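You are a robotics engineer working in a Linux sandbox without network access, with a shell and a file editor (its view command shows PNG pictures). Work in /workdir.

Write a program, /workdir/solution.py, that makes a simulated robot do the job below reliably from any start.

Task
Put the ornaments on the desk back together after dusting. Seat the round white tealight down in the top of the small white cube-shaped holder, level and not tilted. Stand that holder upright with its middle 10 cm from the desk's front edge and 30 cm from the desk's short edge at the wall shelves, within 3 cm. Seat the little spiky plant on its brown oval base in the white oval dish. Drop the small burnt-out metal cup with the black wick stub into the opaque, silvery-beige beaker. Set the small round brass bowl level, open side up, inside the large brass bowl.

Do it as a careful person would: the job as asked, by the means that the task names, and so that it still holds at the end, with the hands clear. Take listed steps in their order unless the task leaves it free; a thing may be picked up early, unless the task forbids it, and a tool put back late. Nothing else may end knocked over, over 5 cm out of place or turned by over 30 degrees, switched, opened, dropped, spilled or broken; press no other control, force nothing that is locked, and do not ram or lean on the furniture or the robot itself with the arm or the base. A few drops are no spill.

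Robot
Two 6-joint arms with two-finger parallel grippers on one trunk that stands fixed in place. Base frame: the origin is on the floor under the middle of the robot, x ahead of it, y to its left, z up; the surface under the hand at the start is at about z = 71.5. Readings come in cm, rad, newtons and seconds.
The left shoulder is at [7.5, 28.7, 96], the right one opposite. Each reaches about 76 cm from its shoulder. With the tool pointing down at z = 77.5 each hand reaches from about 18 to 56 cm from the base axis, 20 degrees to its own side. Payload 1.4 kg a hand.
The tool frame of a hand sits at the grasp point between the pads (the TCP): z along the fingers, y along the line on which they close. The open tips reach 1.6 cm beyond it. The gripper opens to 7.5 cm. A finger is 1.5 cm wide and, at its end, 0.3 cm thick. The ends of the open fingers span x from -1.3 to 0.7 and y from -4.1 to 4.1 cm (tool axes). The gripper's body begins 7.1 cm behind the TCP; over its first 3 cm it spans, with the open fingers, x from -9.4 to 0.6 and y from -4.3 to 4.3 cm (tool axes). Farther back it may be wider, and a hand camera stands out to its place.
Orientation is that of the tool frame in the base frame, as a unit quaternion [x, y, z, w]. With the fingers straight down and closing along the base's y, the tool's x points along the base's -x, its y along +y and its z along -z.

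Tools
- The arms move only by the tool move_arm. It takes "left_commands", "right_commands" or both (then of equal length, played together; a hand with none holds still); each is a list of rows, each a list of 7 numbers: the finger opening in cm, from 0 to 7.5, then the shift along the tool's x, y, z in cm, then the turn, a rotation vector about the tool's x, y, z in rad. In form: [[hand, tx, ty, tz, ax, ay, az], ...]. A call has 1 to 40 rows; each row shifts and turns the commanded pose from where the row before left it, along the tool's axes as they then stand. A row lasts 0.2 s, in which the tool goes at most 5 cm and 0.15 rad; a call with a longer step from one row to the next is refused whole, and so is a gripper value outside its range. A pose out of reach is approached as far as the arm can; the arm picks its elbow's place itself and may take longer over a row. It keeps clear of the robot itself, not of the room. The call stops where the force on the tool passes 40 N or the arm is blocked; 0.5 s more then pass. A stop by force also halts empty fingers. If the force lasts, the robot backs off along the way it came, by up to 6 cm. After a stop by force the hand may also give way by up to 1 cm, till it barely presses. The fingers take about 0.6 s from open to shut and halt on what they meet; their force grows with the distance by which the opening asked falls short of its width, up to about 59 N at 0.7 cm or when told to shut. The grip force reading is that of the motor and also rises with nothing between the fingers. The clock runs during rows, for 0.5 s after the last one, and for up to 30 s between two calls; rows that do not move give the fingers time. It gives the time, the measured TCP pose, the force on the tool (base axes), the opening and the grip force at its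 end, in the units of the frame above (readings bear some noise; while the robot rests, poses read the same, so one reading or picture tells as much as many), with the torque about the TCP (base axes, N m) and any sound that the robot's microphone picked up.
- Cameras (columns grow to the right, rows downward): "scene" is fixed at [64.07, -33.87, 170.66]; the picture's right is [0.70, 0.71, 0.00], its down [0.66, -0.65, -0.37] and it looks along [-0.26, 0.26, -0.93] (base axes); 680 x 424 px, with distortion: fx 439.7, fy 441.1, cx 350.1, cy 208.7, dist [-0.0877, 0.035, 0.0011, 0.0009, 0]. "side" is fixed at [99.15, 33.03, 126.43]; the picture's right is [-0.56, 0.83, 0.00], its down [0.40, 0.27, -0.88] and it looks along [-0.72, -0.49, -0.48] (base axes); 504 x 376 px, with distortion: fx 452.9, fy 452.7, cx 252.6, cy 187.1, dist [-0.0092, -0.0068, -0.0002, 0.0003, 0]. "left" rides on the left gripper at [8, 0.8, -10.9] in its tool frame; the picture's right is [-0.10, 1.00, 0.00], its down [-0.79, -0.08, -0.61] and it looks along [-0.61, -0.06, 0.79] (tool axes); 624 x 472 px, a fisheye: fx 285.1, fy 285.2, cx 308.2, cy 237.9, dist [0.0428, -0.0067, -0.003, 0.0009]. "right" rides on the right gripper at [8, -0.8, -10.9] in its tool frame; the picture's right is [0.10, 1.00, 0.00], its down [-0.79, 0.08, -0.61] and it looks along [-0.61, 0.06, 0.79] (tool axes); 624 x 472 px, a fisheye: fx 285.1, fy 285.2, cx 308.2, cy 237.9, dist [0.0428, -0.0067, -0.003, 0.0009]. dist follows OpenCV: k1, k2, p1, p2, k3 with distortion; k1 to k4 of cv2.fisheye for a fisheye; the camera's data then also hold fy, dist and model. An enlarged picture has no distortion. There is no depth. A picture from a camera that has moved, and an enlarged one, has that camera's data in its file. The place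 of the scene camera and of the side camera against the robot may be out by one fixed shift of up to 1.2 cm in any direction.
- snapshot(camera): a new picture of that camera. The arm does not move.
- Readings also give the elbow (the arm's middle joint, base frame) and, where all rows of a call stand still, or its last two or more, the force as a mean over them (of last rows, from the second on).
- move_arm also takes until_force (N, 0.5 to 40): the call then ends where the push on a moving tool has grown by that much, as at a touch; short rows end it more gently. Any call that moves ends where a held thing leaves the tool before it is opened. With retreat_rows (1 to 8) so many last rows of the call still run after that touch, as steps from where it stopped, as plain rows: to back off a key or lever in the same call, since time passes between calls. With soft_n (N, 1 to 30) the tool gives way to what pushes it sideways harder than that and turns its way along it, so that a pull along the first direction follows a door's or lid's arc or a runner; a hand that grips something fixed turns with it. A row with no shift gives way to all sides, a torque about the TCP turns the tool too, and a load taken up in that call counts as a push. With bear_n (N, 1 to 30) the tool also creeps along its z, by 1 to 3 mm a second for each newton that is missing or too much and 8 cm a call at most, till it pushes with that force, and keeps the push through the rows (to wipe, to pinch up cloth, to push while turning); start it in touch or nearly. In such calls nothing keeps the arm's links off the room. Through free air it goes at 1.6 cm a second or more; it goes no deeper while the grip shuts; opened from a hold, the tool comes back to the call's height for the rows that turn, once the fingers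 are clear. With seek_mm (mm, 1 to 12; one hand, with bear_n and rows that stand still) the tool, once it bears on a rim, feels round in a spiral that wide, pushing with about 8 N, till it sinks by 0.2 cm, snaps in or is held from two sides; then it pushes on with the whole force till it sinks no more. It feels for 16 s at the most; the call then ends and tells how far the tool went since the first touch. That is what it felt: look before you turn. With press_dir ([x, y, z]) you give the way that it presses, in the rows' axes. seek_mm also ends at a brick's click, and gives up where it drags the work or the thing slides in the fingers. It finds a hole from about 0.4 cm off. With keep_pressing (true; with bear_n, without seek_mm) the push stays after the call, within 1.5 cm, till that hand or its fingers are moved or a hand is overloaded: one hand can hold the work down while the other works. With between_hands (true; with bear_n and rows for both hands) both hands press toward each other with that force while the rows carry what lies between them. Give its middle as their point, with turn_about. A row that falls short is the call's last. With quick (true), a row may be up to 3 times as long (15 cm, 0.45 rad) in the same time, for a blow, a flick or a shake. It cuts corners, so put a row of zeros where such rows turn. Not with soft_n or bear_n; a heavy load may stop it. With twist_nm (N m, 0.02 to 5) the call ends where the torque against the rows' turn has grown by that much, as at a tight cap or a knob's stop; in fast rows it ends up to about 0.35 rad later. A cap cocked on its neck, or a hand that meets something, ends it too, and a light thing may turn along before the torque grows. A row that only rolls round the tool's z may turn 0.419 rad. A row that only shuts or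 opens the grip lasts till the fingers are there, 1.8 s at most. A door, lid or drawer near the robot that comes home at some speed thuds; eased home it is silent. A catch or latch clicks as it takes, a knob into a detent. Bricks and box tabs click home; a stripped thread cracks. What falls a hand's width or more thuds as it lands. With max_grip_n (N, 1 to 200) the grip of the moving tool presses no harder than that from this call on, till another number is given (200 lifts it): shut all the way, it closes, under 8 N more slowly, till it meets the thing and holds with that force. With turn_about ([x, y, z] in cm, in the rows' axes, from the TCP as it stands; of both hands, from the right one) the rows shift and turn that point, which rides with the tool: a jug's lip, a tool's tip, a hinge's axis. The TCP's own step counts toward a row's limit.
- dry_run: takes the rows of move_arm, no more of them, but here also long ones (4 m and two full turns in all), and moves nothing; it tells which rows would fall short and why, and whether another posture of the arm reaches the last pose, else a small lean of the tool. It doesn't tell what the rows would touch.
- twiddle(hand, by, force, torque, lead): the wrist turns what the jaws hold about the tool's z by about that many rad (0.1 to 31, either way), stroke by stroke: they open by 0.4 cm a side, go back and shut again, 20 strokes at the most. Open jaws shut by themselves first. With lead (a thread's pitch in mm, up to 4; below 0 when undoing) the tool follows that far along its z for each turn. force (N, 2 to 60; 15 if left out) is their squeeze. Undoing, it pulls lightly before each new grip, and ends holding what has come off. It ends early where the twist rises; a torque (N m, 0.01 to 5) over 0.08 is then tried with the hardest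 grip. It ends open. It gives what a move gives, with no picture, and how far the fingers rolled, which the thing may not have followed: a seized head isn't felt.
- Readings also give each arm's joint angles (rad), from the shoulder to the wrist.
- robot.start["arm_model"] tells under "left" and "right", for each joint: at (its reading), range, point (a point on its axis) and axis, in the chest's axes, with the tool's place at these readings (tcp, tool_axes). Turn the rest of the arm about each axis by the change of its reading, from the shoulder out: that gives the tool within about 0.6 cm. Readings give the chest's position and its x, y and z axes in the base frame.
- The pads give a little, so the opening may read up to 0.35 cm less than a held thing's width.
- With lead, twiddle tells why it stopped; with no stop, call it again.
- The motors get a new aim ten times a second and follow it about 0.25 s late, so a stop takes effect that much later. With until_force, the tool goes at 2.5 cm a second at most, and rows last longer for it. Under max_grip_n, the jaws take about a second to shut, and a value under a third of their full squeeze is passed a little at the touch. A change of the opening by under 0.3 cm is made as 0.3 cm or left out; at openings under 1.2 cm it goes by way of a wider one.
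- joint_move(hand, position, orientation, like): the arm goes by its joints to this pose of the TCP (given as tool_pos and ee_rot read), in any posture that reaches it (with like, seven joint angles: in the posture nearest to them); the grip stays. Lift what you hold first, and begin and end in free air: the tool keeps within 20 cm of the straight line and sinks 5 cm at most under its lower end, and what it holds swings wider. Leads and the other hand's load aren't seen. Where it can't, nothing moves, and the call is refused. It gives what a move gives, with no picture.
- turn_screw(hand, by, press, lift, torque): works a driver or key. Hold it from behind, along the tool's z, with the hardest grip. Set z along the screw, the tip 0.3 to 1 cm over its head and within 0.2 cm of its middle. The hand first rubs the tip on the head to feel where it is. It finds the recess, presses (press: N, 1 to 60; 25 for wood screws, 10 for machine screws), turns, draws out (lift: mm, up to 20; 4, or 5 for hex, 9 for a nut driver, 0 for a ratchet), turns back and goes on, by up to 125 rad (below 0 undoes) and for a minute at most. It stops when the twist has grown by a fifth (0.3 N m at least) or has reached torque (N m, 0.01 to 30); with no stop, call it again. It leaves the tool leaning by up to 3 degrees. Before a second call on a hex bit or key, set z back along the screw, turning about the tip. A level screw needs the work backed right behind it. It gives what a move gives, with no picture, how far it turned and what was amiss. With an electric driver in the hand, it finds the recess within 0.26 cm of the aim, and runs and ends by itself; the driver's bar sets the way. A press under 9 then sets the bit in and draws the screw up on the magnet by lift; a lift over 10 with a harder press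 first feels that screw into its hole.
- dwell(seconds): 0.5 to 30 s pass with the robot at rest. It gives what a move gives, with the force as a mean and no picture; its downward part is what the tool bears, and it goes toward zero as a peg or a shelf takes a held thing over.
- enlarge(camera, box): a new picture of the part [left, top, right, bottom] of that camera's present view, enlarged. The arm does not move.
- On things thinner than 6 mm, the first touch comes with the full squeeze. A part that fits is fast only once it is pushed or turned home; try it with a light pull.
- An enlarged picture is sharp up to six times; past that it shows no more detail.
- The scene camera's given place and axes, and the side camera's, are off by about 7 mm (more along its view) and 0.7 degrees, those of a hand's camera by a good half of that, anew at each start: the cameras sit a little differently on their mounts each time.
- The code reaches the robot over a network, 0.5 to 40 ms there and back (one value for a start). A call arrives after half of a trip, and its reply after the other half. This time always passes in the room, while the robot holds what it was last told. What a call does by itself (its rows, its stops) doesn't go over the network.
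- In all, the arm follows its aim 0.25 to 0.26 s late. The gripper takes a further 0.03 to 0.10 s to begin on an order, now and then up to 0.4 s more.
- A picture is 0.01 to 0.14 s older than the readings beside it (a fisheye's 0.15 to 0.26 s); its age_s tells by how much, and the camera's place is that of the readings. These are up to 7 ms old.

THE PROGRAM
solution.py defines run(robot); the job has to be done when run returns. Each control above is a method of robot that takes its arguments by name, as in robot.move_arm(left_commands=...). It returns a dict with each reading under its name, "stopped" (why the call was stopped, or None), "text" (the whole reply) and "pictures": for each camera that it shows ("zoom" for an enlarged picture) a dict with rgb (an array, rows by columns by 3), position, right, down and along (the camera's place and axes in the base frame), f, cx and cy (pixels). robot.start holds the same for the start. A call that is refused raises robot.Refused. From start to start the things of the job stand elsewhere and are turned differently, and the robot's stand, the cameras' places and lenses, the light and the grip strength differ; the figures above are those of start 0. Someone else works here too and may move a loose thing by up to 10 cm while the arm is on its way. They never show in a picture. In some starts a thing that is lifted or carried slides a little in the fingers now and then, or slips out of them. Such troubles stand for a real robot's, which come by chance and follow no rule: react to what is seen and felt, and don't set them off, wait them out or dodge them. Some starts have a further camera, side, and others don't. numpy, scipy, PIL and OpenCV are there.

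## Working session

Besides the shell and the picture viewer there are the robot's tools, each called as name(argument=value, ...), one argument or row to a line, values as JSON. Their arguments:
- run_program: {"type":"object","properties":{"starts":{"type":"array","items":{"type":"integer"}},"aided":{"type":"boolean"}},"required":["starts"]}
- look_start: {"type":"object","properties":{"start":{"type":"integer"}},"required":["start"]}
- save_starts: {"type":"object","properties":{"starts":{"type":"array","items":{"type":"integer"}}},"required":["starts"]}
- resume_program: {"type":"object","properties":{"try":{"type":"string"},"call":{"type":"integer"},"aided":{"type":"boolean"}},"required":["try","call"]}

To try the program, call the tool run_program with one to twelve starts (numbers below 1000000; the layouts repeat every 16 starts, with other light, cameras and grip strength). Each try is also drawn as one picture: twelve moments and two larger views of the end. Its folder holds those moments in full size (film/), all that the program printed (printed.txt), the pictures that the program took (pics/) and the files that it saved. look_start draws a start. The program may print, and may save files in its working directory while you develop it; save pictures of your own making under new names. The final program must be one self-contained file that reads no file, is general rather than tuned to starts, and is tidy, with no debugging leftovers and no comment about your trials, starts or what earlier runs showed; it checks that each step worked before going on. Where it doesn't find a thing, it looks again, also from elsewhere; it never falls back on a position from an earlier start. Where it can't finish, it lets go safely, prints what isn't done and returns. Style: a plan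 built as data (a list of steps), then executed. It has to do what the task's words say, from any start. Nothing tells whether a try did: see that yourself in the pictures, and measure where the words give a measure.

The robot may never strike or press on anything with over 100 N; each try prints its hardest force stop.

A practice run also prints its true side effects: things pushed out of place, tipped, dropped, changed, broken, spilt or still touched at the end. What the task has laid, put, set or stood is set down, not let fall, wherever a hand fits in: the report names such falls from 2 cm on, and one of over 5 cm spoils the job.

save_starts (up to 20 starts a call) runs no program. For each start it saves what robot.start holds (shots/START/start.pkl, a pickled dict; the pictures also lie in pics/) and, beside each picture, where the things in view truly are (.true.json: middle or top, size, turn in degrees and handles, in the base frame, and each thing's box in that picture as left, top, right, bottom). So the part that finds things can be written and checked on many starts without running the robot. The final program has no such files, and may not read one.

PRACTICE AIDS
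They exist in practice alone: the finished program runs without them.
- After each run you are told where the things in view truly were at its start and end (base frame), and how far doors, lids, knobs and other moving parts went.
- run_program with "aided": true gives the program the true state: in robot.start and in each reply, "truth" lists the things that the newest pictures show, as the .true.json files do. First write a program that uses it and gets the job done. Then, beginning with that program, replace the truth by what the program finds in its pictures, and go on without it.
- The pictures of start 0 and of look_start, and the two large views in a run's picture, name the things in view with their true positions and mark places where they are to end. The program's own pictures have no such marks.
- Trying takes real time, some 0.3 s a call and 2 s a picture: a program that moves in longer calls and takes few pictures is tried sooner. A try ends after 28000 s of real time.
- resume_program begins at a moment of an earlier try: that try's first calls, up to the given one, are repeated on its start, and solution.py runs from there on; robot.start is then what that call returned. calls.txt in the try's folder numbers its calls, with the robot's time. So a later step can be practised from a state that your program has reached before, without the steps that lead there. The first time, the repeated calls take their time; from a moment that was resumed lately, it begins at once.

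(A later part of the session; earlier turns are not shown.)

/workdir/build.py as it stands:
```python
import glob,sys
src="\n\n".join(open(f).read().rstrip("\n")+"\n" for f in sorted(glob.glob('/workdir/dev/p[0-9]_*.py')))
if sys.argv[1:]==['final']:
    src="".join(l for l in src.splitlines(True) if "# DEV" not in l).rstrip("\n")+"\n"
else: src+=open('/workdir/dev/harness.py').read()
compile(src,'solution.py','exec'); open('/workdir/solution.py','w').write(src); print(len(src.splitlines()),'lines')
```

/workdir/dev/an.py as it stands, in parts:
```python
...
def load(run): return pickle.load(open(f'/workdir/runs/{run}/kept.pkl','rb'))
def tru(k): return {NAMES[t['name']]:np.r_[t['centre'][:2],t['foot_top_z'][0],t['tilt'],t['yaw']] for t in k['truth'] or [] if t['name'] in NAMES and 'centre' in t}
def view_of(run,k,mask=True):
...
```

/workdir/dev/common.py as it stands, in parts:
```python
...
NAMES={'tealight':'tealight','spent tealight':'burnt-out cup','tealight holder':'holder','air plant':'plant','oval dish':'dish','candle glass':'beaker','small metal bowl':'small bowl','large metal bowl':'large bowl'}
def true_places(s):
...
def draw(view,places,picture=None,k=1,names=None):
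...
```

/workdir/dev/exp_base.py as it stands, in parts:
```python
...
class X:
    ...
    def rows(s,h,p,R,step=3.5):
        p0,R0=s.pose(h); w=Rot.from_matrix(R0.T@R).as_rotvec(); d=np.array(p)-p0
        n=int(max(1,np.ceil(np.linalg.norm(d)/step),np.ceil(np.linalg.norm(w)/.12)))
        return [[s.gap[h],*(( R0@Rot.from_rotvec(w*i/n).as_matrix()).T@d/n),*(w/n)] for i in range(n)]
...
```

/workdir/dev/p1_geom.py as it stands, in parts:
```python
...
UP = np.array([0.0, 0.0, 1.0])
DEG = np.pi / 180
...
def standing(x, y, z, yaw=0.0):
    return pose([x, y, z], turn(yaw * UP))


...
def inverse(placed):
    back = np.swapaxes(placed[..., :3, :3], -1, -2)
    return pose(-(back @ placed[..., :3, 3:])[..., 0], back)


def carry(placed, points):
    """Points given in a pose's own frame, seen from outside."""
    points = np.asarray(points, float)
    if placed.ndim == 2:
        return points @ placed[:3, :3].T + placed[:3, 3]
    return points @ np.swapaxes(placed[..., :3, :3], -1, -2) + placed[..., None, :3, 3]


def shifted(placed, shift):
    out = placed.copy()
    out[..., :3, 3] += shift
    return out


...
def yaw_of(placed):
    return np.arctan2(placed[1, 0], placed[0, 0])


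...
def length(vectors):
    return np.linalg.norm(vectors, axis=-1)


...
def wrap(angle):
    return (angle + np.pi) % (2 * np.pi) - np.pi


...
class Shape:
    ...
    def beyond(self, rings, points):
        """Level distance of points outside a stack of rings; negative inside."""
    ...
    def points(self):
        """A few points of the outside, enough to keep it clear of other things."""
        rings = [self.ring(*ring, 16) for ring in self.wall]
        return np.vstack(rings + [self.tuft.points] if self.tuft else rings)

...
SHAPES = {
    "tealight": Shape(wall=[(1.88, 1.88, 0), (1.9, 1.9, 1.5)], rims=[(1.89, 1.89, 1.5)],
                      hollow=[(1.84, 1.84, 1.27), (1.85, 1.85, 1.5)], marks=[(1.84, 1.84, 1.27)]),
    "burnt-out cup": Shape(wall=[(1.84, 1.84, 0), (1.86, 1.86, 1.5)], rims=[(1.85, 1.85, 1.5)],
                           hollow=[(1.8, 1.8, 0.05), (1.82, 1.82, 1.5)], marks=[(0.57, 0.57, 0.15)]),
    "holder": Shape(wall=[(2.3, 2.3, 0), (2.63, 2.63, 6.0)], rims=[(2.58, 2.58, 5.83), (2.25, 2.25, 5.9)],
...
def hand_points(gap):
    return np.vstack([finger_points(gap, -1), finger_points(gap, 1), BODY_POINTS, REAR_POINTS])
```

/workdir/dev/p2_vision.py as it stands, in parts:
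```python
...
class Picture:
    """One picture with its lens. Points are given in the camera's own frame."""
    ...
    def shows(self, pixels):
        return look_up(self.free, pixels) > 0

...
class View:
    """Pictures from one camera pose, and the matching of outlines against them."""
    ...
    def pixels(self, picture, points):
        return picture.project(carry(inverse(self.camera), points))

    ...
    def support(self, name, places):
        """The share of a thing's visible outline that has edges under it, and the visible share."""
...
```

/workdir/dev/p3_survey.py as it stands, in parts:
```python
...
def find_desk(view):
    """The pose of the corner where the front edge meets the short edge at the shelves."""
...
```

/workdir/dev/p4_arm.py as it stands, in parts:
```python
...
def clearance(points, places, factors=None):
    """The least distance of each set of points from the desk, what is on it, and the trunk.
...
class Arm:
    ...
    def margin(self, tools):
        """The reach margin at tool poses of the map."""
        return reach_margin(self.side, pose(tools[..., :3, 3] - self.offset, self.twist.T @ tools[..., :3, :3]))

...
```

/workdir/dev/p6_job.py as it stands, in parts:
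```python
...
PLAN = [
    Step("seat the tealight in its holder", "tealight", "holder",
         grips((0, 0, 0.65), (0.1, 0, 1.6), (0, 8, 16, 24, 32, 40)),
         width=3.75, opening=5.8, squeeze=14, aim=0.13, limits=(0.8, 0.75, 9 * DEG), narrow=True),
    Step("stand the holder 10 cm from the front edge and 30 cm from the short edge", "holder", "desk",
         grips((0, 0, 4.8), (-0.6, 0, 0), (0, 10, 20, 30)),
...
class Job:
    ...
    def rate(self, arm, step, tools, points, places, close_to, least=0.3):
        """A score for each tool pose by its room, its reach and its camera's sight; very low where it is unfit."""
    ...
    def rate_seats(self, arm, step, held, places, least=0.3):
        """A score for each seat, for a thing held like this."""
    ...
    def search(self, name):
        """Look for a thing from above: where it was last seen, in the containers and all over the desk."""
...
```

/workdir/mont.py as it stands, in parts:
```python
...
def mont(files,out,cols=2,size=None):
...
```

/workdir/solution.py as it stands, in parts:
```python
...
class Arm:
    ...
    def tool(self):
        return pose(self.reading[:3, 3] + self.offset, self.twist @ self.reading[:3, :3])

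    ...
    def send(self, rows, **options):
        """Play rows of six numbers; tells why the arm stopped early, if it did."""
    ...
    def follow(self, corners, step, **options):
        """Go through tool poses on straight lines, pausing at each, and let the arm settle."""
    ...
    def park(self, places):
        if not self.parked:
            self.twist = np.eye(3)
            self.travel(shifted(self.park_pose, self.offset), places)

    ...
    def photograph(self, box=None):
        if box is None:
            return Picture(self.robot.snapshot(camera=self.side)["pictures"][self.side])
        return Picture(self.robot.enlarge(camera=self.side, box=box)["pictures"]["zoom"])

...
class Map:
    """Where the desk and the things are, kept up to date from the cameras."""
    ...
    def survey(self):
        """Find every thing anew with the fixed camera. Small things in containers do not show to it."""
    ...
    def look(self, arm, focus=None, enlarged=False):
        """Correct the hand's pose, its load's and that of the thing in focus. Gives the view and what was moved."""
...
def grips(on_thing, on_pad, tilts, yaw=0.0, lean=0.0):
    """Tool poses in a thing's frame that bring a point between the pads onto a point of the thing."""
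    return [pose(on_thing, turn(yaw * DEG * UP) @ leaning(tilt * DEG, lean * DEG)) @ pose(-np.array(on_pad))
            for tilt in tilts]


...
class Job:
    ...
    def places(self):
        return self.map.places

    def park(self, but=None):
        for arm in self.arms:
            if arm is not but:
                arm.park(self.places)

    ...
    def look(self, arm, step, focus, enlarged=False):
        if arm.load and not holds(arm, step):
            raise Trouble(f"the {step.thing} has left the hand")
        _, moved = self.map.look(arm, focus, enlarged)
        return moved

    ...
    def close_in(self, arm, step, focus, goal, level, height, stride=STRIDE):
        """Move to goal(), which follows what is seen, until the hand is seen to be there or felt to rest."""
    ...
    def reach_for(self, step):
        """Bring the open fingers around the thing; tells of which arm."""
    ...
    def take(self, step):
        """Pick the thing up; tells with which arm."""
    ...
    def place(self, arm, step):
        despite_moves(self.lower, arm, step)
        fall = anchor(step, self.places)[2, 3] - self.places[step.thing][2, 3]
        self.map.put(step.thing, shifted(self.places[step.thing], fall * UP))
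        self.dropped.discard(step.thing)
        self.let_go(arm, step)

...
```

View /workdir/runs/018_start79/film.png

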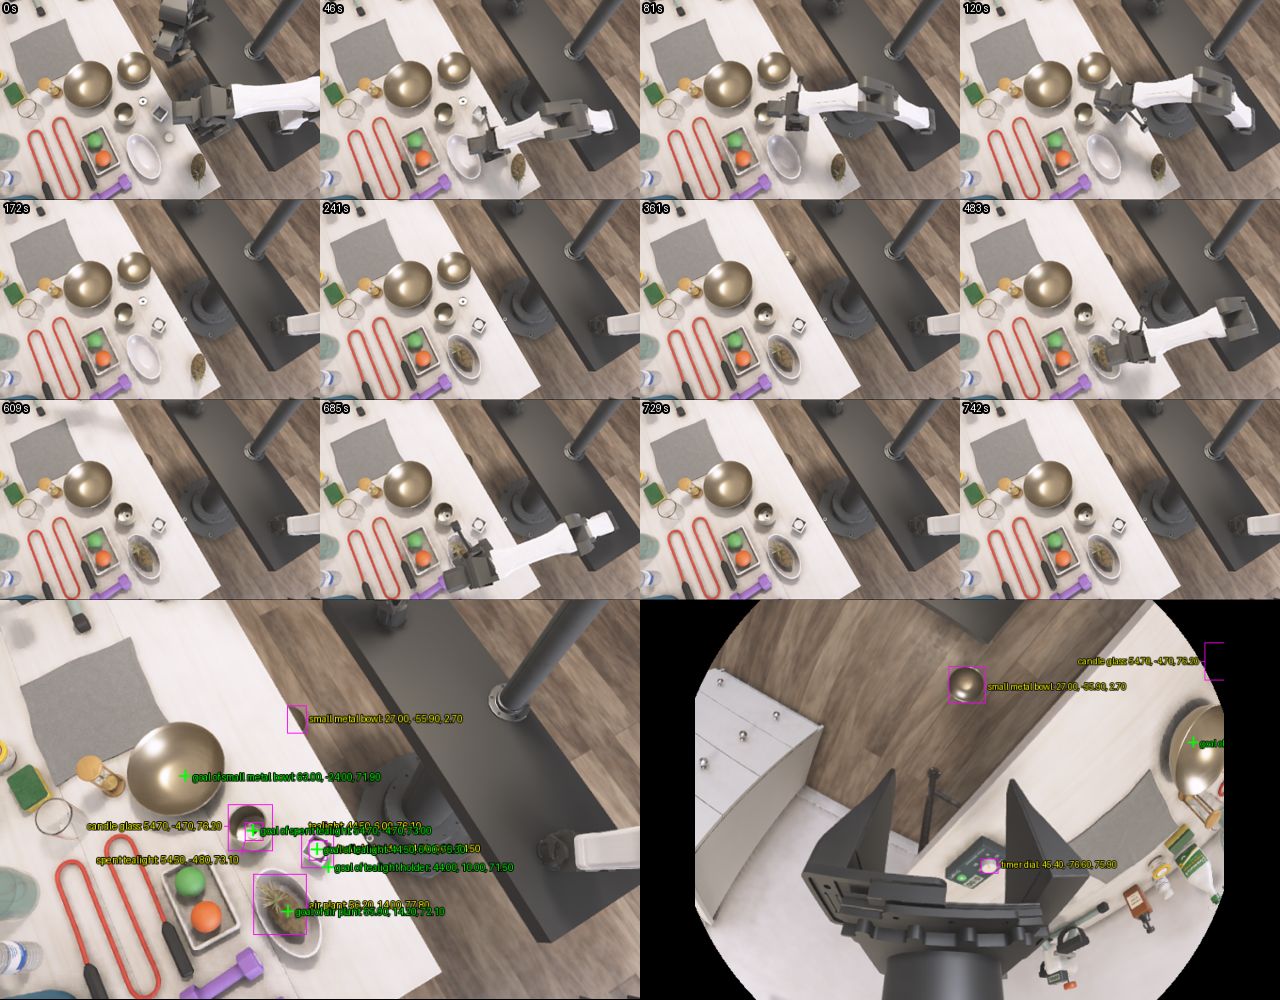

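```bash
cd /workdir; cat > dev/t32.py <<'EOF'
from an import *
for run in sys.argv[1:]:
    K=load(run); s=int(run.split('start')[1]); TP=true_places(s)
    k=K[0]; P=k['places']; off=np.median([P[n][:3,3]-TP[n][:3,3] for n in ('holder','beaker','small bowl','tealight') if n in P],0)
    print(run,P['desk'][:2,3]-TP['desk'][:2,3]-off[:2],round(yaw_of(P['desk'])/DEG,2))
v=view_of(run,k); ims=[draw(v,P,v.pictures[0],1.3)]+[draw(v,P,p,1.3) for p in v.pictures[1:] if p.shows(v.pixels(p,carry(P['desk'],[[5,0,0],[15,0,0]]))).any()]
v0=View(v.pictures[:1],v.pictures[0].stated_pose); d=find_desk(v0); print(d[:3,3],v0.support('desk',{'desk':d}))
mont(ims,'pics/a.png',2)
EOF
python dev/t32.py $(cd runs; ls -d 017_* 018_* | grep -v 79) 018_start79
```

```text
017_start54 [-0.61  0.11] 0.55
017_start64 [0.52 0.6 ] -0.49
017_start65 [0.38 0.29] -0.71
017_start66 [-0.16  0.81] -0.22
017_start67 [0.01 0.23] -0.06
017_start68 [0.06 0.14] -0.18
017_start69 [0.15 0.22] -0.38
017_start71 [-0.09  0.5 ] -0.34
017_start72 [-0.5  -0.05] 0.45
017_start73 [-0.04 -0.06] 0.06
017_start74 [ 0.08 -0.32] -0.01
017_start75 [-0.17  0.74] -0.06
018_start76 [-0.15 -0.32] 0.34
018_start77 [ 0.5  -0.19] -0.53
018_start78 [ 0.39 -0.27] -0.38
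018_start80 [ 0.18 -0.24] -0.18
018_start81 [ 0.61 -0.17] -0.72
018_start82 [ 0.13 -0.17] -0.08
018_start83 [ 0.37 -0.17] -0.31
018_start84 [-1.07 -0.02] 1.45
018_start85 [ 0.2  -0.27] -0.17
018_start86 [-0.44 -0.36] 0.64
018_start87 [-0.24 -0.4 ] 0.6
018_start79 [-0.16 -3.88] 0.25
[34.19 37.38 71.5 ] (np.float64(0.8432712491108942), 0.8382352941176471)
```

View /workdir/pics/a.png

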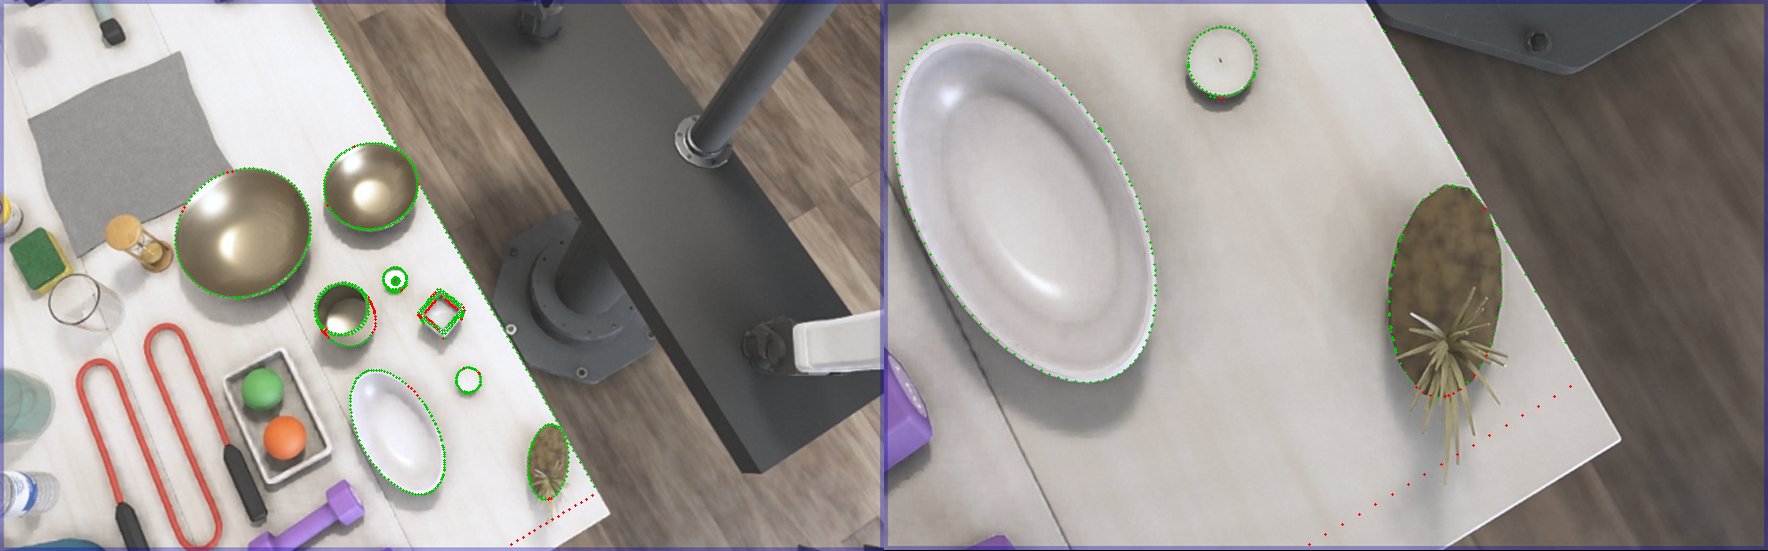

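```bash
cd /workdir; cat > dev/t33.py <<'EOF'
from an import *
R={}
for f in sorted(glob.glob('runs/*_start*/pics/000_scene.json')+glob.glob('shots/*/pics/000_scene.json')):
    import re
    s=int(re.search(r'(?:start|shots/)(\d+)',f).group(1))
    if s in R: continue
    d=json.load(open(f)); d['rgb']=cv2.imread(f[:-4]+'png')[...,::-1].copy(); p=Picture(d); v=View([p],p.stated_pose); D=true_places(s)['desk']
    side=p.shows(v.pixels(p,carry(D,np.outer(np.arange(0,60,.5),[1,0,0])))).sum()/2
    R[s]=(side,v.pixels(p,D[:3,3]),p.stated_pose[:3,3],p.stated_pose[:3,2],p.rgb.shape[:2],p.focal[0],os.path.exists(f.replace('scene','side')),D[:2,3])
for s,r in sorted(R.items(),key=lambda x:x[1][0])[:14]: print(s,*r)
print(len(R),np.percentile([r[0] for r in R.values()],[0,5,10,25,50,75,100]))
A=np.array([np.r_[r[2],r[3],r[5]] for r in R.values()]); print(A.min(0),A.max(0),A.std(0),np.mean([r[6] for r in R.values()]))
EOF
python dev/t33.py
```

```text
79 11.5 [468.47 391.25] [ 51.04  22.93 173.47] [-0.14 -0.25 -0.96] (424, 680) 497.1 True [34. 40.]
77 13.5 [520.29 381.34] [ 63.06  23.78 173.01] [-0.19 -0.29 -0.94] (424, 680) 499.3 True [34. 40.]
59 14.0 [489.25 375.23] [ 58.    28.52 171.92] [-0.21 -0.29 -0.94] (424, 680) 514.0 True [34. 40.]
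3 15.5 [512.2  376.71] [ 51.7   11.49 171.6 ] [-0.14 -0.21 -0.97] (424, 680) 446.5 True [29. 40.]
45 20.5 [461.24 392.77] [ 53.23  18.81 176.11] [-0.07 -0.24 -0.97] (424, 680) 453.0 True [34. 40.]
47 20.5 [554.36 322.07] [ 67.34  15.4  171.38] [-0.31 -0.19 -0.93] (424, 680) 534.6 True [34. 40.]
19 21.5 [576.41 324.73] [ 61.24   5.74 169.77] [-0.27 -0.17 -0.95] (424, 680) 478.5 True [29. 40.]
11 23.0 [443.82 376.97] [ 45.15  15.32 180.97] [-0.06 -0.15 -0.99] (424, 680) 498.6 True [34. 40.]
33 24.0 [552.4  330.32] [ 55.04   0.48 175.5 ] [-0.09 -0.09 -0.99] (424, 680) 533.8 True [34. 35.]
74 25.0 [525.51 326.39] [ 62.39  17.22 169.31] [-0.28 -0.24 -0.93] (424, 680) 434.1 True [29. 40.]
17 25.0 [528.19 317.59] [ 56.15   8.36 174.52] [-0.16 -0.13 -0.98] (424, 680) 524.5 True [34. 35.]
52 25.5 [581.62 296.35] [ 51.77   6.27 172.47] [-0.19 -0.09 -0.98] (424, 680) 524.4 True [29. 45.]
10 26.0 [530.63 318.3 ] [ 63.59  15.46 169.31] [-0.3  -0.22 -0.93] (424, 680) 437.2 True [29. 40.]
5 26.0 [569.2  287.15] [ 55.22   7.06 170.37] [-0.29 -0.12 -0.95] (424, 680) 521.3 True [24. 40.]
69 [11.5 17.5 22.7 27.5 43.5 60.  60. ]
[ 34.22 -33.87 166.67  -0.39  -0.29  -1.   328.2 ] [ 75.94  28.52 215.5    0.08   0.28  -0.92 534.6 ] [ 8.96 12.93 14.82  0.1   0.14  0.02 51.6 ] 1.0
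```

```bash
cd /workdir; cat > dev/an10.py <<'EOF'
from an import *
# true foot of the load relative to the tool, look by look; list the runs where it changes
for d in sorted(sum((glob.glob(f'runs/{b}_start*') for b in sys.argv[1:]),[])):
    run=os.path.basename(d); K=load(run); rows=defaultdict(list)
    for i,k in enumerate(K):
        a=k['arm']
        if a and a['load']:
            n=list(a['load'])[0]; t=[x for x in k['truth'] or [] if NAMES.get(x['name'])==n and 'centre' in x]
            if not rows[n]:
                p=K[i-1]; t0=[x for x in p['truth'] or [] if NAMES.get(x['name'])==n and 'centre' in x]
                if t0 and p['arm']: rows[n].append((p['arm']['tool'][2,3]-t0[0]['centre'][2],t0[0]['tilt'],p['arm']['gap']))
            if t: rows[n].append((a['tool'][2,3]-t[0]['centre'][2],t[0]['tilt'],a['gap']))
    for n,r in rows.items():
        r=np.array(r)
        if len(r)>1 and (np.diff(r[:,0]).max()>0.55 or np.diff(r[:,1]).max()>6): print(run.ljust(12),n[:6],np.round(r[:,0]-r[0,0],1),r[:,1].astype(int),r[[0,-1],2])
EOF
python dev/an10.py 009 010 013 014 017 018
```

```text
009_start13  holder [0.  1.7 1.7 1.7 1.7] [0 0 1 1 0] [5.   5.17]
009_start14  plant [ 0.   0.  -0.5  0.2  0.2 -0. ] [0 1 4 4 3 2] [5.57 5.57]
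009_start15  holder [ 0.   0.2  0.   0.  -0.1 -0.2 -0.1] [0 3 2 1 8 8 6] [5.02 5.02]
009_start15  small  [ 0.   0.8  0.5  0.3  0.3  0.2  0.1 -0.3 -0.2] [2 6 2 3 2 2 2 1 1] [0.42 0.4 ]
009_start16  small  [ 0.   0.7  0.3  0.2 -0.2 -0.1] [2 6 2 1 1 1] [0.27 0.24]
009_start18  small  [ 0.   0.7  0.2 -0.2 -0.2] [2 4 2 0 1] [0.25 0.25]
010_start20  holder [0.  0.1 3.1 2.3 1.9 1.6 2.  1.9] [ 0  2  6  0  5 11  1  1] [5.08 5.14]
010_start40  tealig [ 0.   0.3  0.4  0.4  0.4  0.4 -0.   0.6  0.5] [ 0  1  1  1  1  3 10  0  2] [3.71 3.71]
013_start40  tealig [0.  0.8 0.5 0.3 0.3 0.3 0.2] [0 1 1 3 3 2 2] [3.68 3.68]
013_start40  small  [ 0.   0.6  0.7  0.1 -0.2 -0.  -0.1] [1 5 3 0 2 2 2] [0.38 0.37]
013_start45  small  [0.  0.6 1.1 1.4 1.1 1.1 2.1 2.  2.2 1.9 1.8 0.8 1.6] [ 1  6  3  4  3  3  3  2  1  0  1  5 20] [0.23 0.55]
017_start64  tealig [ 0.   2.2  9.9  6.8  5.5  0.  -0.1 -0.2 -0.2 -0.1] [0 0 0 0 0 0 1 1 1 1] [3.64 3.71]
017_start64  holder [0.  1.3 1.4 1.4 1.4 1.4] [0 0 3 1 1 0] [5.03 5.15]
017_start64  small  [ 0.   0.6  0.1 -0.3 -0.1 -0.1 -0.3] [2 6 2 0 1 1 1] [0.27 0.26]
017_start71  small  [ 0.   0.6 -0.1 -0.4 -0.2  0.1  0.1 -0.1] [1 4 1 3 1 1 1 1] [0.44 0.44]
017_start74  plant [0.  0.1 0.9 0.9 0.2 0.1 0.1] [0 1 2 0 1 1 1] [5.54 5.54]
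017_start74  small  [ 0.   0.6 -0.3 -0.3 -0.1 -0.2 -0.4] [2 6 2 0 1 1 1] [0.26 0.26]
018_start80  small  [ 0.   0.8  0.   0.4  0.   0.1 -0.2 -0.2] [2 6 2 1 2 1 3 4] [0.25 0.25]
018_start81  small  [0.  0.6 0.7 0.6 0.6 0.7 0.8 0.7] [1 6 2 1 1 1 1 1] [0.27 0.22]
018_start82  plant [0.  0.  2.5 2.4 2.4 2.3 2.3] [ 0  1 55 54 53 46 46] [5.58 5.56]
018_start82  small  [ 0.   0.4 -0.2 -0.2 -0.4 -0.4 -0.2  0.5 -0.  -0.1 -0.1  0.2 -0.1 -0.1  0.4  0.2 -0.1 -0.2 -0.1 -0.2 -0.1 -0.  -0.1] [1 5 2 2 4 4 4 4 2 1 2 3 1 1 5 2 1 1 1 1 1 0 1] [0.28 0.4 ]
018_start84  plant [0.  1.  1.  1.  0.9 0.9 0.9 0.9] [ 0 46 47 46 46 45 45 45] [5.54 5.61]
```

```bash
cd /workdir; grep -n "^   m18[0-9]\|^   m19[0-7]\|^#18[0-9]\|^#19[0-7]" runs/018_start84/log.txt | cut -c1-330; cat dev/t11.py
```

```text
272:   m180 l n=11 g=7.5 d=[ 2.38 -1.96  2.79] pos=[50.8, 33.25, 87.33] F=[1.4, 1.2, -0.2] gap=7.49 gf=0.1   
273:#181 290s locate [0.82 0.83 0.82 0.83] {desk:0.89 dish:0.80}
274:#181 290s drift [-0.86  1.09  0.25] [ 2.71 -2.12  0.81] tool [49.94 34.34 87.58]
275:#182 290s drift [-0.86  1.09  0.25] [ 2.71 -2.12  0.81] tool [49.94 34.34 87.58]
276:#182 290s find_near plant 0.32 [47.54 28.81 72.26] yaw 58 tilt 1.1
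277:   m183 l n=1 g=7.5 d=[0. 0. 0.] pos=[50.81, 33.25, 87.33] F=[0.8, 0.1, -0.4] gap=7.49 gf=0.0   
278:   m184 l n=40 g=7.5 d=[ 0.85  6.39 -4.12] pos=[51.88, 33.26, 90.55] F=[5.5, -0.4, 0.4] gap=7.49 gf=0.1   
279:#185 300s locate [0.81 0.82 0.81 0.82] {desk:0.98 dish:0.82}
280:#185 300s drift [-0.79  0.65  1.34] [ 2.75 -3.21  0.86] tool [51.09 33.91 91.89]
281:#186 300s drift [-0.79  0.65  1.34] [ 2.75 -3.21  0.86] tool [51.09 33.91 91.89]
282:#186 300s find_near plant 0.40 [47.74 28.84 72.17] yaw 48 tilt 4.0
283:   m187 l n=1 g=7.5 d=[0. 0. 0.] pos=[51.88, 33.25, 90.55] F=[5.5, 0.8, 1.1] gap=7.49 gf=0.1   
284:   m188 l n=39 g=7.5 d=[ -3.38 -21.72   3.31] pos=[48.71, 30.67, 90.79] F=[-11.3, 3.1, -1.8] gap=7.49 gf=0.0  REACH ['row 9 (row 9: joint 4 at its end (1 is at the shoulder); short by 0.3 cm and 0.052 rad)'][0.136, 0.916, 0.0, 0.845, 1.532, 1.745, -0.988] 
285:   m190 l n=33 g=7.5 d=[  0.76 -21.16   4.38] pos=[48.42, 30.43, 90.71] F=[-2.9, 1.2, 0.9] gap=7.49 gf=0.1  REACH ['row 3 (row 3: joint 4 at its end (1 is at the shoulder); short by 0.3 cm and 0.052 rad)'][0.138, 0.918, 0.0, 0.846, 1.534, 1.74, -0.929] 
286:   m192 l n=33 g=7.5 d=[  1.09 -21.02   4.29] pos=[48.02, 30.29, 90.51] F=[-1.7, 1.1, 0.5] gap=7.49 gf=0.1  REACH ['row 3 (row 3: joint 4 at its end (1 is at the shoulder); short by 0.3 cm and 0.052 rad)'][0.138, 0.918, 0.0, 0.859, 1.532, 1.737, -0.878] 
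287:#193 311s TROUBLE the left arm stopped on its way (out of reach)
288:   m194 l n=1 g=7.5 d=[0. 0. 0.] pos=[48.02, 30.29, 90.51] F=[-1.6, 0.8, 0.9] gap=7.49 gf=0.0   
289:   m195 l n=9 g=7.5 d=[ 1.34  0.1  -5.33] pos=[47.88, 30.36, 90.42] F=[9.2, -1.2, 1.4] gap=7.49 gf=0.1  REACH ['row 1 (row 1: joint 4 at its end (1 is at the shoulder); short by 0.9 cm and 0.0 rad)'][0.138, 0.915, 0.0, 0.866, 1.531, 1.737, -0.876] 
290:   m197 l n=27 g=7.5 d=[26.24 16.86 -4.77] pos=[17.59, 51.69, 98.61] F=[-0.3, 0.0, -2.1] gap=7.49 gf=0.2   
from common import *
class R: pass
for s in range(16):
    r=R(); r.start=pickle.load(open(f'shots/{s}/start.pkl','rb')); job=Job(r); job.map.places=true_places(s); out=[]; t=time.time()
    for step in PLAN:
        c=job.choose_grip(step,job.places); seat=np.eye(4)
        if c:
            arm,g=c; i=int(round(np.arcsin(abs(g[2,0]))/DEG)); tool=job.places[step.thing]@g; sc=job.rate_seats(arm,step,inverse(g),job.places); seat=seats(step)[sc.argmax()]; t2=letting_go(step,job.places,seat,inverse(g))
            tk=job.rate(arm,step,tool[None],hand_points(step.opening),{n:p for n,p in job.places.items() if CONTAINERS.get(n)!=step.thing},[step.thing])[0]
            o=f"{arm.side[0]}{i} {tk:.1f}/{sc.max():.1f}"+('*' if length(seat[:2,3])>0 else '')
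        else: o='NONE'
        job.map.put(step.thing,anchor(step,job.places)@seat)
        if step.target!='desk': job.map.contents[step.thing]=inverse(job.places[step.target])@job.places[step.thing]
        p=anchor(step,job.places)[:3,3]; cost,tool,arm=min(((*a.vantage(p,job.places),a) for a in job.arms),key=lambda w:w[0])
        out.append(o+f" v{np.arccos(unit((tool@arm.mount)[:3,3]-p)[2])/DEG:.0f}")
    print(s,' | '.join(o.ljust(16) for o in out),round(time.time()-t,1))
```

```bash
cd /workdir; grep "grip\|find_near plant\|survey plant\|survey dish" runs/018_start77/log.txt | head -24; cat > dev/t34.py <<'EOF'
from an import *
class R: pass
r=R(); r.start=pickle.load(open('shots/13/start.pkl','rb')); job=Job(r)
K=load('018_start77'); k=[k for k in K if k['tag']=='survey'][3]; job.map.places=P=dict(k['places']); step=PLAN[2]; job.map.contents={'tealight':inverse(P['holder'])@P['tealight']}
for n,p in P.items(): print(n,p[:3,3],round(yaw_of(p)/DEG))
for arm,grip in product(job.arms[:1],step.grips):
    t=P['plant']@grip; pts=hand_points(step.opening)
    print(round(np.arcsin(grip[2,0])/DEG),'reach',arm.margin(t),arm.margin(shifted(t,9*UP)),{n[:4]:round(float(clearance(carry(t,pts),{n:p},{'desk':50,'plant':1})),1) for n,p in P.items() if n in('plant','dish','holder')},job.rate(arm,step,t[None],pts,P,['plant']),job.rate_seats(arm,step,inverse(grip),P))
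EOF
python dev/t34.py
```

```text
#9 9s survey dish 0.95 [54.85 19.52 71.5 ] yaw 89 tilt 0.0
#9 9s survey plant 0.69 [42.01 27.1  71.5 ] yaw -142 tilt 0.0
#9 9s survey dish 0.99 [54.88 19.69 71.5 ] yaw 90 tilt 0.0
#9 9s survey plant 0.70 [42.16 27.1  71.5 ] yaw -142 tilt 0.0
#9 9s grip right [ 0.07 -0.07  2.25] yaw 135 tilt 180.0 9.05
#9 9s grip right [ 0.07 -0.07  2.25] yaw 135 tilt 180.0 9.05
#68 101s survey dish 0.99 [54.88 19.69 71.5 ] yaw 90 tilt 0.0
#68 101s survey plant 0.70 [42.16 27.1  71.5 ] yaw -142 tilt 0.0
#68 101s grip left [0.  0.6 4.8] yaw 90 tilt 180.0 9.40
#68 101s grip left [0.  0.6 4.8] yaw 90 tilt 180.0 9.40
#108 168s survey dish 0.99 [54.88 19.69 71.5 ] yaw 90 tilt 0.0
#108 168s survey plant 0.70 [42.17 27.1  71.5 ] yaw -142 tilt 0.0
#108 168s grip left [-0.06 -0.    4.61] yaw -0 tilt 172.0 7.06
#108 168s grip left [-0.06 -0.    4.61] yaw -0 tilt 172.0 7.06
#113 183s find_near plant 0.68 [44.16 22.62 71.5 ] yaw -138 tilt 0.0
#113 183s grip None None -5.00
#123 192s survey dish 0.99 [54.88 19.69 71.5 ] yaw 90 tilt 0.0
#123 192s survey plant 0.70 [44.06 22.41 71.5 ] yaw -137 tilt 0.0
#123 192s grip None None -5.00
#123 192s grip None None -5.00
#123 192s grip None None -5.00
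#123 192s grip None None -5.00
#123 192s grip None None -5.00
#130 192s survey dish 0.99 [54.88 19.69 71.5 ] yaw 90 tilt 0.0
desk [34.22 39.65 71.5 ] -1
large bowl [ 62.46 -24.24  71.5 ] 0
small bowl [ 42.03 -24.13  71.5 ] 0
dish [54.88 19.69 71.5 ] 90
beaker [55.84  0.81 71.5 ] 0
holder [44.37  9.57 71.5 ] -29
tealight [44.59  9.66 75.41] -46
plant [44.06 22.41 71.5 ] -137
burnt-out cup [36.35 -3.39 71.5 ] 0
15 reach 0.45368772514725464 0.2811894809729458 {'dish': -0.4, 'hold': 6.4, 'plan': 0.9} [-50.] [-100.      4.1  -100.   -100.      1.28    3.11]
8 reach 0.5827390913678822 0.40319354959970455 {'dish': -0.1, 'hold': 6.5, 'plan': 0.7} [-50.] [-100.      4.46 -100.   -100.      3.22    4.73]
0 reach 0.727677740322333 0.5330085023158897 {'dish': 0.4, 'hold': 6.3, 'plan': -0.2} [-50.] [-100.      4.3  -100.   -100.      3.48    4.51]
-30 reach -0.30642620212865035 -0.30642620212865035 {'dish': 0.6, 'hold': 5.4, 'plan': 0.8} [-100.] [-100.      4.69 -100.   -100.      3.33    5.13]
-38 reach -0.3923628357890965 -0.3923628357890965 {'dish': 0.2, 'hold': 5.9, 'plan': 0.9} [-100.] [-100.      4.81 -100.   -100.   -100.      5.19]
```

```bash
cd /workdir; cat > dev/an11.py <<'EOF'
from an import *
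# moves by the other person, from the truth in consecutive looks
for d in sorted(sum((glob.glob(f'runs/{b}_start*') for b in sys.argv[1:]),[])):
    run=os.path.basename(d); K=load(run); s=int(run.split('start')[1]); TP=true_places(s)
    last={n:np.r_[p[:2,3],yaw_of(p)/DEG] for n,p in TP.items() if n!='desk'}; held=set(); 
    for k in K:
        a=k['arm']
        if a and a['load']: held|=set(a['load'])
        T=tru(k)
        for n,t in T.items():
            if n in last and n not in held and length(t[:2]-last[n][:2])>1.5:
                P={m:standing(*q[:2],71.5,q[2]*DEG) for m,q in last.items()}; me=standing(*t[:2],71.5,t[4]*DEG); pts=carry(me,SHAPES[n].points[:16*len(SHAPES[n].wall)])
                gaps={m:float(SHAPES[m].beyond([np.max(SHAPES[m].wall,0)],carry(inverse(p),pts)).min()) for m,p in P.items() if m!=n and m not in held}
                m=min(gaps,key=gaps.get)
                print(run.ljust(12),'call',k['n'],n,t[:2]-last[n][:2],'turn',round(float(wrap((t[4]-last[n][2])*DEG)/DEG)),'gap',m,round(gaps[m],1),'depth',round(t[0]-TP['desk'][0,3],1),'done',len(held))
            if n not in held: last[n]=np.r_[t[:2],t[4]]
EOF
python dev/an11.py 009 010 013 014 016 017 018 | awk '!s[substr($1,5) $4 $5]++'
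```

```text
009_start1   call 38 tealight [2.9 9. ] turn -3 gap dish 7.9 depth 28.2 done 0
009_start14  call 121 plant [5.7 2.1] turn 1 gap dish 1.7 depth 14.0 done 2
010_start22  call 131 beaker [ 5.  -1.3] turn 3 gap large bowl 1.6 depth 24.0 done 3
010_start23  call 14 beaker [-6.8  7.2] turn -1 gap holder 4.4 depth 12.2 done 0
010_start25  call 140 burnt-out cup [ 8.9 -4.5] turn 0 gap small bowl 1.3 depth 10.9 done 3
010_start28  call 18 tealight [ 2.9 -5.3] turn 3 gap holder 4.2 depth 10.3 done 0
010_start33  call 116 plant [ 0.9 -7.4] turn 12 gap dish 4.0 depth 5.9 done 2
010_start35  call 12 tealight [3. 9.] turn -4 gap plant 2.5 depth 6.1 done 0
010_start37  call 112 plant [-53.2   5.4] turn -55 gap dish 55.3 depth -45.2 done 2
013_start23  call 93 plant [ 1.1 -8.5] turn 4 gap dish 4.3 depth 7.6 done 2
013_start37  call 112 plant [ 1.4 -9. ] turn 1 gap dish 3.4 depth 9.4 done 2
013_start40  call 23 tealight [-6.1 -5.1] turn 1 gap holder 5.1 depth 16.1 done 0
013_start45  call 268 large bowl [-23.7   6.2] turn 8 gap beaker 10.5 depth 5.3 done 5
014_start52  call 210 small bowl [ 1.8 -6.2] turn 0 gap large bowl 3.2 depth 8.4 done 4
014_start54  call 66 holder [-11.   53.4] turn -140 gap plant 20.2 depth -6.3 done 1
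014_start54  call 69 holder [ 14.8 -48.7] turn 5 gap beaker 7.2 depth 8.5 done 1
014_start54  call 77 holder [-3.1 15.3] turn 0 gap plant 3.7 depth 9.4 done 1
014_start54  call 86 holder [-24.5  52.8] turn 1 gap plant 20.1 depth -5.9 done 1
014_start54  call 96 holder [-30.1  33.4] turn 3 gap plant 20.0 depth -5.8 done 1
014_start54  call 115 holder [-23.2  18.2] turn 3 gap plant 19.9 depth -5.4 done 1
014_start54  call 124 holder [19.7  0.4] turn 34 gap dish 0.8 depth 25.9 done 1
014_start54  call 129 holder [-31.8  13.4] turn -30 gap plant 20.1 depth -5.9 done 1
014_start54  call 171 holder [-30.5  33.3] turn 4 gap plant 20.1 depth -5.8 done 1
014_start54  call 190 holder [-23.6  18.6] turn 4 gap plant 20.2 depth -5.6 done 1
014_start54  call 199 holder [19.5 -0.2] turn 34 gap dish 0.7 depth 25.8 done 1
014_start54  call 204 holder [-31.6  13.8] turn -31 gap plant 20.2 depth -5.8 done 1
014_start54  call 230 holder [21.3 31.7] turn -114 gap dish 41.7 depth 15.5 done 1
016_start58  call 527 large bowl [3.7 2.9] turn 3 gap beaker 8.8 depth 33.0 done 5
016_start59  call 168 plant [ 3. -3.] turn -18 gap dish 5.8 depth 7.1 done 2
016_start59  call 233 burnt-out cup [ 4.5 -6.2] turn 8 gap small bowl -0.7 depth 6.6 done 3
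017_start54  call 26 tealight [8.4 0.5] turn -1 gap beaker 8.3 depth 27.0 done 0
017_start64  call 32 burnt-out cup [ 0.6 14.2] turn 64 gap holder -2.4 depth 5.5 done 1
017_start66  call 18 holder [1.9 8.8] turn 0 gap dish 2.8 depth 12.5 done 0
017_start71  call 117 plant [ 0.6 -5.5] turn 5 gap dish 5.8 depth 7.1 done 2
018_start77  call 113 plant [ 2.  -4.7] turn 5 gap dish 1.8 depth 10.0 done 2
018_start78  call 64 beaker [ 2.5 -6.4] turn 4 gap large bowl 1.6 depth 18.2 done 1
018_start81  call 32 beaker [-4.9  1.1] turn 2 gap burnt-out cup 2.2 depth 16.8 done 0
018_start86  call 182 burnt-out cup [-5.2  8.2] turn -6 gap beaker 9.3 depth 5.1 done 3
```

```bash
cd /workdir; grep -n "grip\|survey plant" runs/018_start87/log.txt | cut -c1-100; cat > dev/x1.py <<'EOF'

def _run(robot):
    job = Job(robot); job.park(); job.map.survey(); base = PLAN[2]
    def plant():
        return [t for t in _STATE["truth"] if t["name"] == "air plant"][0]
    arm = None
    for x, z, tilt in [(-0.1, 4.2, -8), (0.6, 4.2, -8), (1.2, 4.2, -8), (1.8, 4.2, -8), (2.4, 4.2, -8), (0.6, 5.2, -8), (1.2, 5.2, -8), (0.6, 3.2, -15)]:
        step = replace(base, grips=grips((x, 0, z), (-0.1, 0, 0.4), (tilt,), yaw=180))
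        grip = step.grips[0]
        if arm is None:
            arm = job.reach_for(step)
        else:
            job.close_in(arm, step, "plant", lambda: job.places["plant"] @ grip, 0.15, 0.2)
        arm.grip(0, max_grip_n=2); arm.send(np.zeros((5, 6)))
        arm.photograph(); t0 = plant(); start = arm.tool
        out = []
        for lift in (1.2, 0.6, 0.5):
            arm.follow([shifted(arm.tool, lift * UP)], 0.3); arm.photograph(); t = plant()
            out.append(f"tilt {t['tilt']} top-c {t['foot_top_z'][1] - t['centre'][2]:.1f} foot {t['foot_top_z'][0]} dz {arm.tool[2,3]-start[2,3]:.1f} gap {arm.gap}")
        print(x, z, "|", " | ".join(out))
        arm.follow([shifted(start, -0.3 * UP)], 0.3); arm.grip(7.5); arm.send(np.zeros((5, 6)))
        arm.follow([shifted(arm.tool, 4 * UP)], 1); job.look(arm, step, "plant")
        if plant()["tilt"] > 10: print("tipped", plant()); break
EOF
python build.py; cat dev/x1.py >> solution.py
```

```text
8:#9 9s survey plant 0.68 [36.71 31.12 71.5 ] yaw -150 tilt 0.0
16:#9 9s survey plant 0.71 [36.99 30.79 71.5 ] yaw -151 tilt 0.0
19:#9 9s grip left [-0.61  0.46  2.06] yaw 142 tilt 148.0 3.25
20:#9 9s grip left [-0.61  0.46  2.06] yaw 142 tilt 148.0 3.25
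91:#61 91s survey plant 0.70 [36.99 30.79 71.5 ] yaw -151 tilt 0.0
94:#61 91s grip left [-0.6  0.   4.8] yaw 180 tilt 180.0 9.41
95:#61 91s grip left [-0.6  0.   4.8] yaw 180 tilt 180.0 9.41
153:#98 155s survey plant 0.71 [36.98 30.79 71.5 ] yaw -151 tilt 0.0
156:#98 155s grip left [-0.06 -0.    4.61] yaw -0 tilt 172.0 8.59
157:#98 155s grip left [-0.06 -0.    4.61] yaw -0 tilt 172.0 8.59
223:#140 221s survey plant 0.33 [69.07  5.8  71.5 ] yaw 36 tilt 0.0
226:#140 221s grip right [-0.44  0.34  2.15] yaw 142 tilt 156.0 7.87
227:#140 221s grip right [-0.44  0.34  2.15] yaw 142 tilt 156.0 7.87
296:#188 296s survey plant 0.32 [69.68  5.14 71.5 ] yaw 44 tilt 0.0
299:#188 296s grip right [-2.21  7.16  5.4 ] yaw -162 tilt 158.5 7.47
300:#188 296s grip right [-2.21  7.16  5.4 ] yaw -162 tilt 158.5 7.47
369:#231 362s survey plant 0.36 [68.84  2.17 71.5 ] yaw -39 tilt 0.0
1780 lines
```

```bash
cd /workdir; cat > dev/resume.py <<'EOF'

_inner = _run
def _run(robot):
    start = dict(robot.dwell(seconds=0.5)); start["pictures"] = {}
    for c in ("scene", "left", "right"): start["pictures"].update(robot.snapshot(camera=c)["pictures"])
    robot.start = start
    _inner(robot)
EOF
python build.py; cat dev/x1.py dev/resume.py >> solution.py; sed -n 88,93p runs/018_start87/calls.txt
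```

```text
1780 lines
88 147.0 s move_arm
89 147.0 s snapshot
90 147.8 s enlarge
91 155.2 s move_arm
92 155.2 s snapshot
93 155.2 s enlarge
```

resume_program(
  try="018_start87",
  call=92,
  aided=true,
)

```text
start 87: the program ran to its end; ended at 305 s after 115 calls; force stops 0; side effects: air plant is still touched; picture: runs/019_start87/film.png
truly, at the start (base frame, cm): tealight middle [53.8, 6.3, 72.3], turned 7.0 degrees; tealight holder top [31.7, 10.6, 75.3], turned -52.0 degrees; tealight holder middle [31.7, 10.6, 74.5], turned -52.0 degrees; air plant middle [35.5, 34.0, 77.2], turned -152.0 degrees; white dish top [50.0, 20.0, 72.1], turned -90.0 degrees; spent tealight middle [31.9, -10.0, 72.3], turned -108.0 degrees; candle glass middle [48.0, -3.3, 76.2], turned -128.0 degrees; small metal bowl middle [36.4, -30.9, 74.2], turned -162.0 degrees; metal bowl top [58.0, -24.0, 71.9], turned -90.0 degrees; oval dish middle [50.0, 20.0, 74.3], turned -90.0 degrees; large metal bowl middle [58.0, -24.0, 75.2], turned -90.0 degrees
truly, at the end (base frame, cm): tealight middle [38.8, 10.0, 76.1], turned 149.0 degrees; tealight holder top [39.0, 10.0, 75.3], turned 150.0 degrees; tealight holder middle [39.0, 10.0, 74.5], turned 150.0 degrees; desk top [71.5, -35.0, 71.5], turned -90.0 degrees; air plant middle [38.6, 35.5, 77.3], turned -145.0 degrees; white dish top [50.0, 20.0, 72.1], turned -90.0 degrees; spent tealight middle [31.9, -10.0, 72.3], turned -108.0 degrees; candle glass middle [48.0, -3.3, 76.2], turned -128.0 degrees; small metal bowl middle [36.4, -30.9, 74.2], turned -162.0 degrees; metal bowl top [58.0, -24.0, 71.9], turned -90.0 degrees; oval dish middle [50.0, 20.0, 74.3], turned -90.0 degrees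; dumbbell middle [68.0, 30.0, 74.1], turned -6.0 degrees; dumbbell middle [69.0, 20.0, 74.1], turned 5.0 degrees; massage ball middle [66.0, 7.0, 75.2], turned -90.0 degrees; timer dial middle [40.4, -76.6, 75.9], turned to 0.0 degrees (shut 0.0, open 270.0); ball tray middle [66.0, 3.0, 73.0], turned -90.0 degrees
truly, parts that move: timer dial turns from 0 (shut) to 270 (open) degrees: 0 at the start, 0 to 0 on the way, 0 at the end
-0.1 4.2 | tilt 1 top-c 5.8 foot 71.8 dz 0.5 gap 5.6 | tilt 1 top-c 5.9 foot 72.4 dz 1.1 gap 5.6 | tilt 1 top-c 5.9 foot 72.8 dz 1.4 gap 5.6
0.6 4.2 | tilt 1 top-c 5.8 foot 72.0 dz 0.7 gap 5.63 | tilt 1 top-c 5.8 foot 72.7 dz 1.3 gap 5.63 | tilt 1 top-c 5.8 foot 73.2 dz 1.8 gap 5.63
1.2 4.2 | tilt 1 top-c 5.9 foot 71.8 dz 0.5 gap 5.57 | tilt 1 top-c 5.9 foot 72.4 dz 1.2 gap 5.57 | tilt 1 top-c 5.9 foot 72.9 dz 1.6 gap 5.57
1.8 4.2 | tilt 8 top-c 6.3 foot 71.1 dz 0.1 gap 5.32 | tilt 9 top-c 6.3 foot 71.4 dz 0.4 gap 5.32 | tilt 9 top-c 6.3 foot 71.8 dz 0.8 gap 5.32
^^
  File "solution.py", line 1793, in _run
    job.close_in(arm, step, "plant", lambda: job.places["plant"] @ grip, 0.15, 0.2)
    ~~~~~~~~~~~~^^^^^^^^^^^^^^^^^^^^^^^^^^^^^^^^^^^^^^^^^^^^^^^^^^^^^^^^^^^^^^^^^^^
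  File "solution.py", line 1523, in close_in
    raise Trouble(f"the hand stays {length(arm.error(goal())[0]):.1f} cm from its aim")
<run_path>.Trouble: the hand stays 0.8 cm from its aim
```

```bash
cd /workdir; cat > dev/x2.py <<'EOF'

_watch = Map.watch_load
def _watch2(self, arm, view):
    _watch(self, arm, view); name = next(iter(arm.load))
    t = [t for t in _STATE["truth"] if t["name"] == {"plant": "air plant", "small bowl": "small metal bowl"}[name]][0]
    print(f"[{_STATE['t']:.0f}s tilt {t['tilt']} top-c {t['foot_top_z'][1] - t['centre'][2]:.1f} hang {arm.tool[2,3]-t['centre'][2]:.1f} gap {arm.gap}]", end=" ")
Map.watch_load = _watch2
def _run(robot):
    job = Job(robot); job.park(); job.map.survey()
    step = STEP
    arm = job.take(step); print("held", inverse(arm.load[step.thing])[:3, 3]); job.place(arm, step)
EOF
mk(){ python build.py >/dev/null; cat dev/x2.py dev/resume.py >> solution.py; echo "STEP = $1" >> solution.py; }; declare -f mk > dev/mk.sh
mk 'replace(PLAN[2], grips=grips((0.7, 0, 4.2), (-0.4, 0, 0.4), (30,)))'; sed -n 120,123p runs/018_start84/calls.txt; sed -n 103,106p runs/018_start82/calls.txt
```

```text
120 187.8 s enlarge
121 193.7 s move_arm
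122 193.8 s snapshot
123 193.8 s enlarge
103 174.3 s enlarge
104 180.0 s move_arm
105 180.1 s snapshot
106 180.1 s enlarge
```

resume_program(
  try="018_start84",
  call=121,
  aided=true,
)

```text
start 84: the program ran to its end; ended at 273 s after 49 calls; force stops 0; side effects: none; picture: runs/020_start84/film.png
truly, at the start (base frame, cm): tealight middle [53.2, 9.7, 72.3], turned 179.0 degrees; tealight holder top [40.4, 4.1, 75.3], turned -3.0 degrees; tealight holder middle [40.4, 4.1, 74.5], turned -3.0 degrees; desk top [71.5, -30.0, 71.5], turned -90.0 degrees; air plant middle [35.2, 28.4, 77.2], turned -17.0 degrees; white dish top [49.6, 29.4, 72.1], turned -98.0 degrees; spent tealight middle [37.9, -3.2, 72.3], turned -2.0 degrees; candle glass middle [50.5, -1.0, 76.2], turned -87.0 degrees; small metal bowl middle [35.6, -18.6, 74.2], turned -175.0 degrees; metal bowl top [57.8, -18.1, 71.9], turned 178.0 degrees; oval dish middle [49.6, 29.4, 74.3], turned -98.0 degrees; large metal bowl middle [57.8, -18.1, 75.2], turned 178.0 degrees; massage ball middle [66.0, 12.0, 75.2], turned -90.0 degrees
truly, at the end (base frame, cm): tealight middle [38.6, 15.2, 76.1], turned 144.0 degrees; tealight holder top [38.8, 15.3, 75.3], turned 0.0 degrees; tealight holder middle [38.8, 15.3, 74.5], turned 0.0 degrees; desk top [71.5, -30.0, 71.5], turned -90.0 degrees; air plant middle [49.0, 27.0, 77.8], turned 86.0 degrees; white dish top [49.6, 29.4, 72.1], turned -97.0 degrees; spent tealight middle [37.9, -3.2, 72.3], turned -2.0 degrees; candle glass middle [50.5, -1.0, 76.2], turned -87.0 degrees; small metal bowl middle [35.6, -18.6, 74.2], turned -175.0 degrees; metal bowl top [57.8, -18.1, 71.9], turned 178.0 degrees; oval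 dish middle [49.6, 29.4, 74.3], turned -97.0 degrees; dumbbell middle [68.0, 35.0, 74.1], turned -6.0 degrees; dumbbell middle [69.0, 25.0, 74.1], turned 5.0 degrees; massage ball middle [66.0, 12.0, 75.2], turned -90.0 degrees; ball tray middle [66.0, 8.0, 73.0], turned -90.0 degrees; resistance tube grip middle [74.8, 14.6, 72.8], turned -90.0 degrees
truly, parts that move: timer dial turns from 0 (shut) to 270 (open) degrees: 0 at the start, 0 to 0 on the way, 0 at the end; start key slides from 0 (shut) to 2 (open) mm: -0 at the start, -0 to -0 on the way, -0 at the end
[236s tilt 45 top-c 7.9 hang -0.3 gap 5.64] held [-0.15 -0.07  4.6 ]
[244s tilt 38 top-c 8.0 hang -0.2 gap 5.61] [247s tilt 38 top-c 8.0 hang -0.3 gap 5.61] [250s tilt 38 top-c 8.1 hang -0.4 gap 5.61] [252s tilt 36 top-c 8.1 hang -0.4 gap 5.61] [256s tilt 30 top-c 8.0 hang -0.4 gap 5.61] [259s tilt 28 top-c 7.9 hang -0.4 gap 5.61] [262s tilt 28 top-c 7.9 hang -0.4 gap 5.61] [268s tilt 27 top-c 7.9 hang -0.5 gap 5.61]
```

```bash
cd /workdir; sed -i 's/print("held", inverse(arm.load\[step.thing\])\[:3, 3\]); job.place(arm, step)/print("held", inverse(arm.load[step.thing])[:3, 3]); arm.follow([shifted(arm.tool, 4 * UP)], 1); job.look(arm, step, None)/' dev/x2.py; source dev/mk.sh; mk 'replace(PLAN[2], grips=grips((0.3, 0, 4.2), (-0.4, 0, 0.4), (30,)))'
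```

```text
(no output)
```

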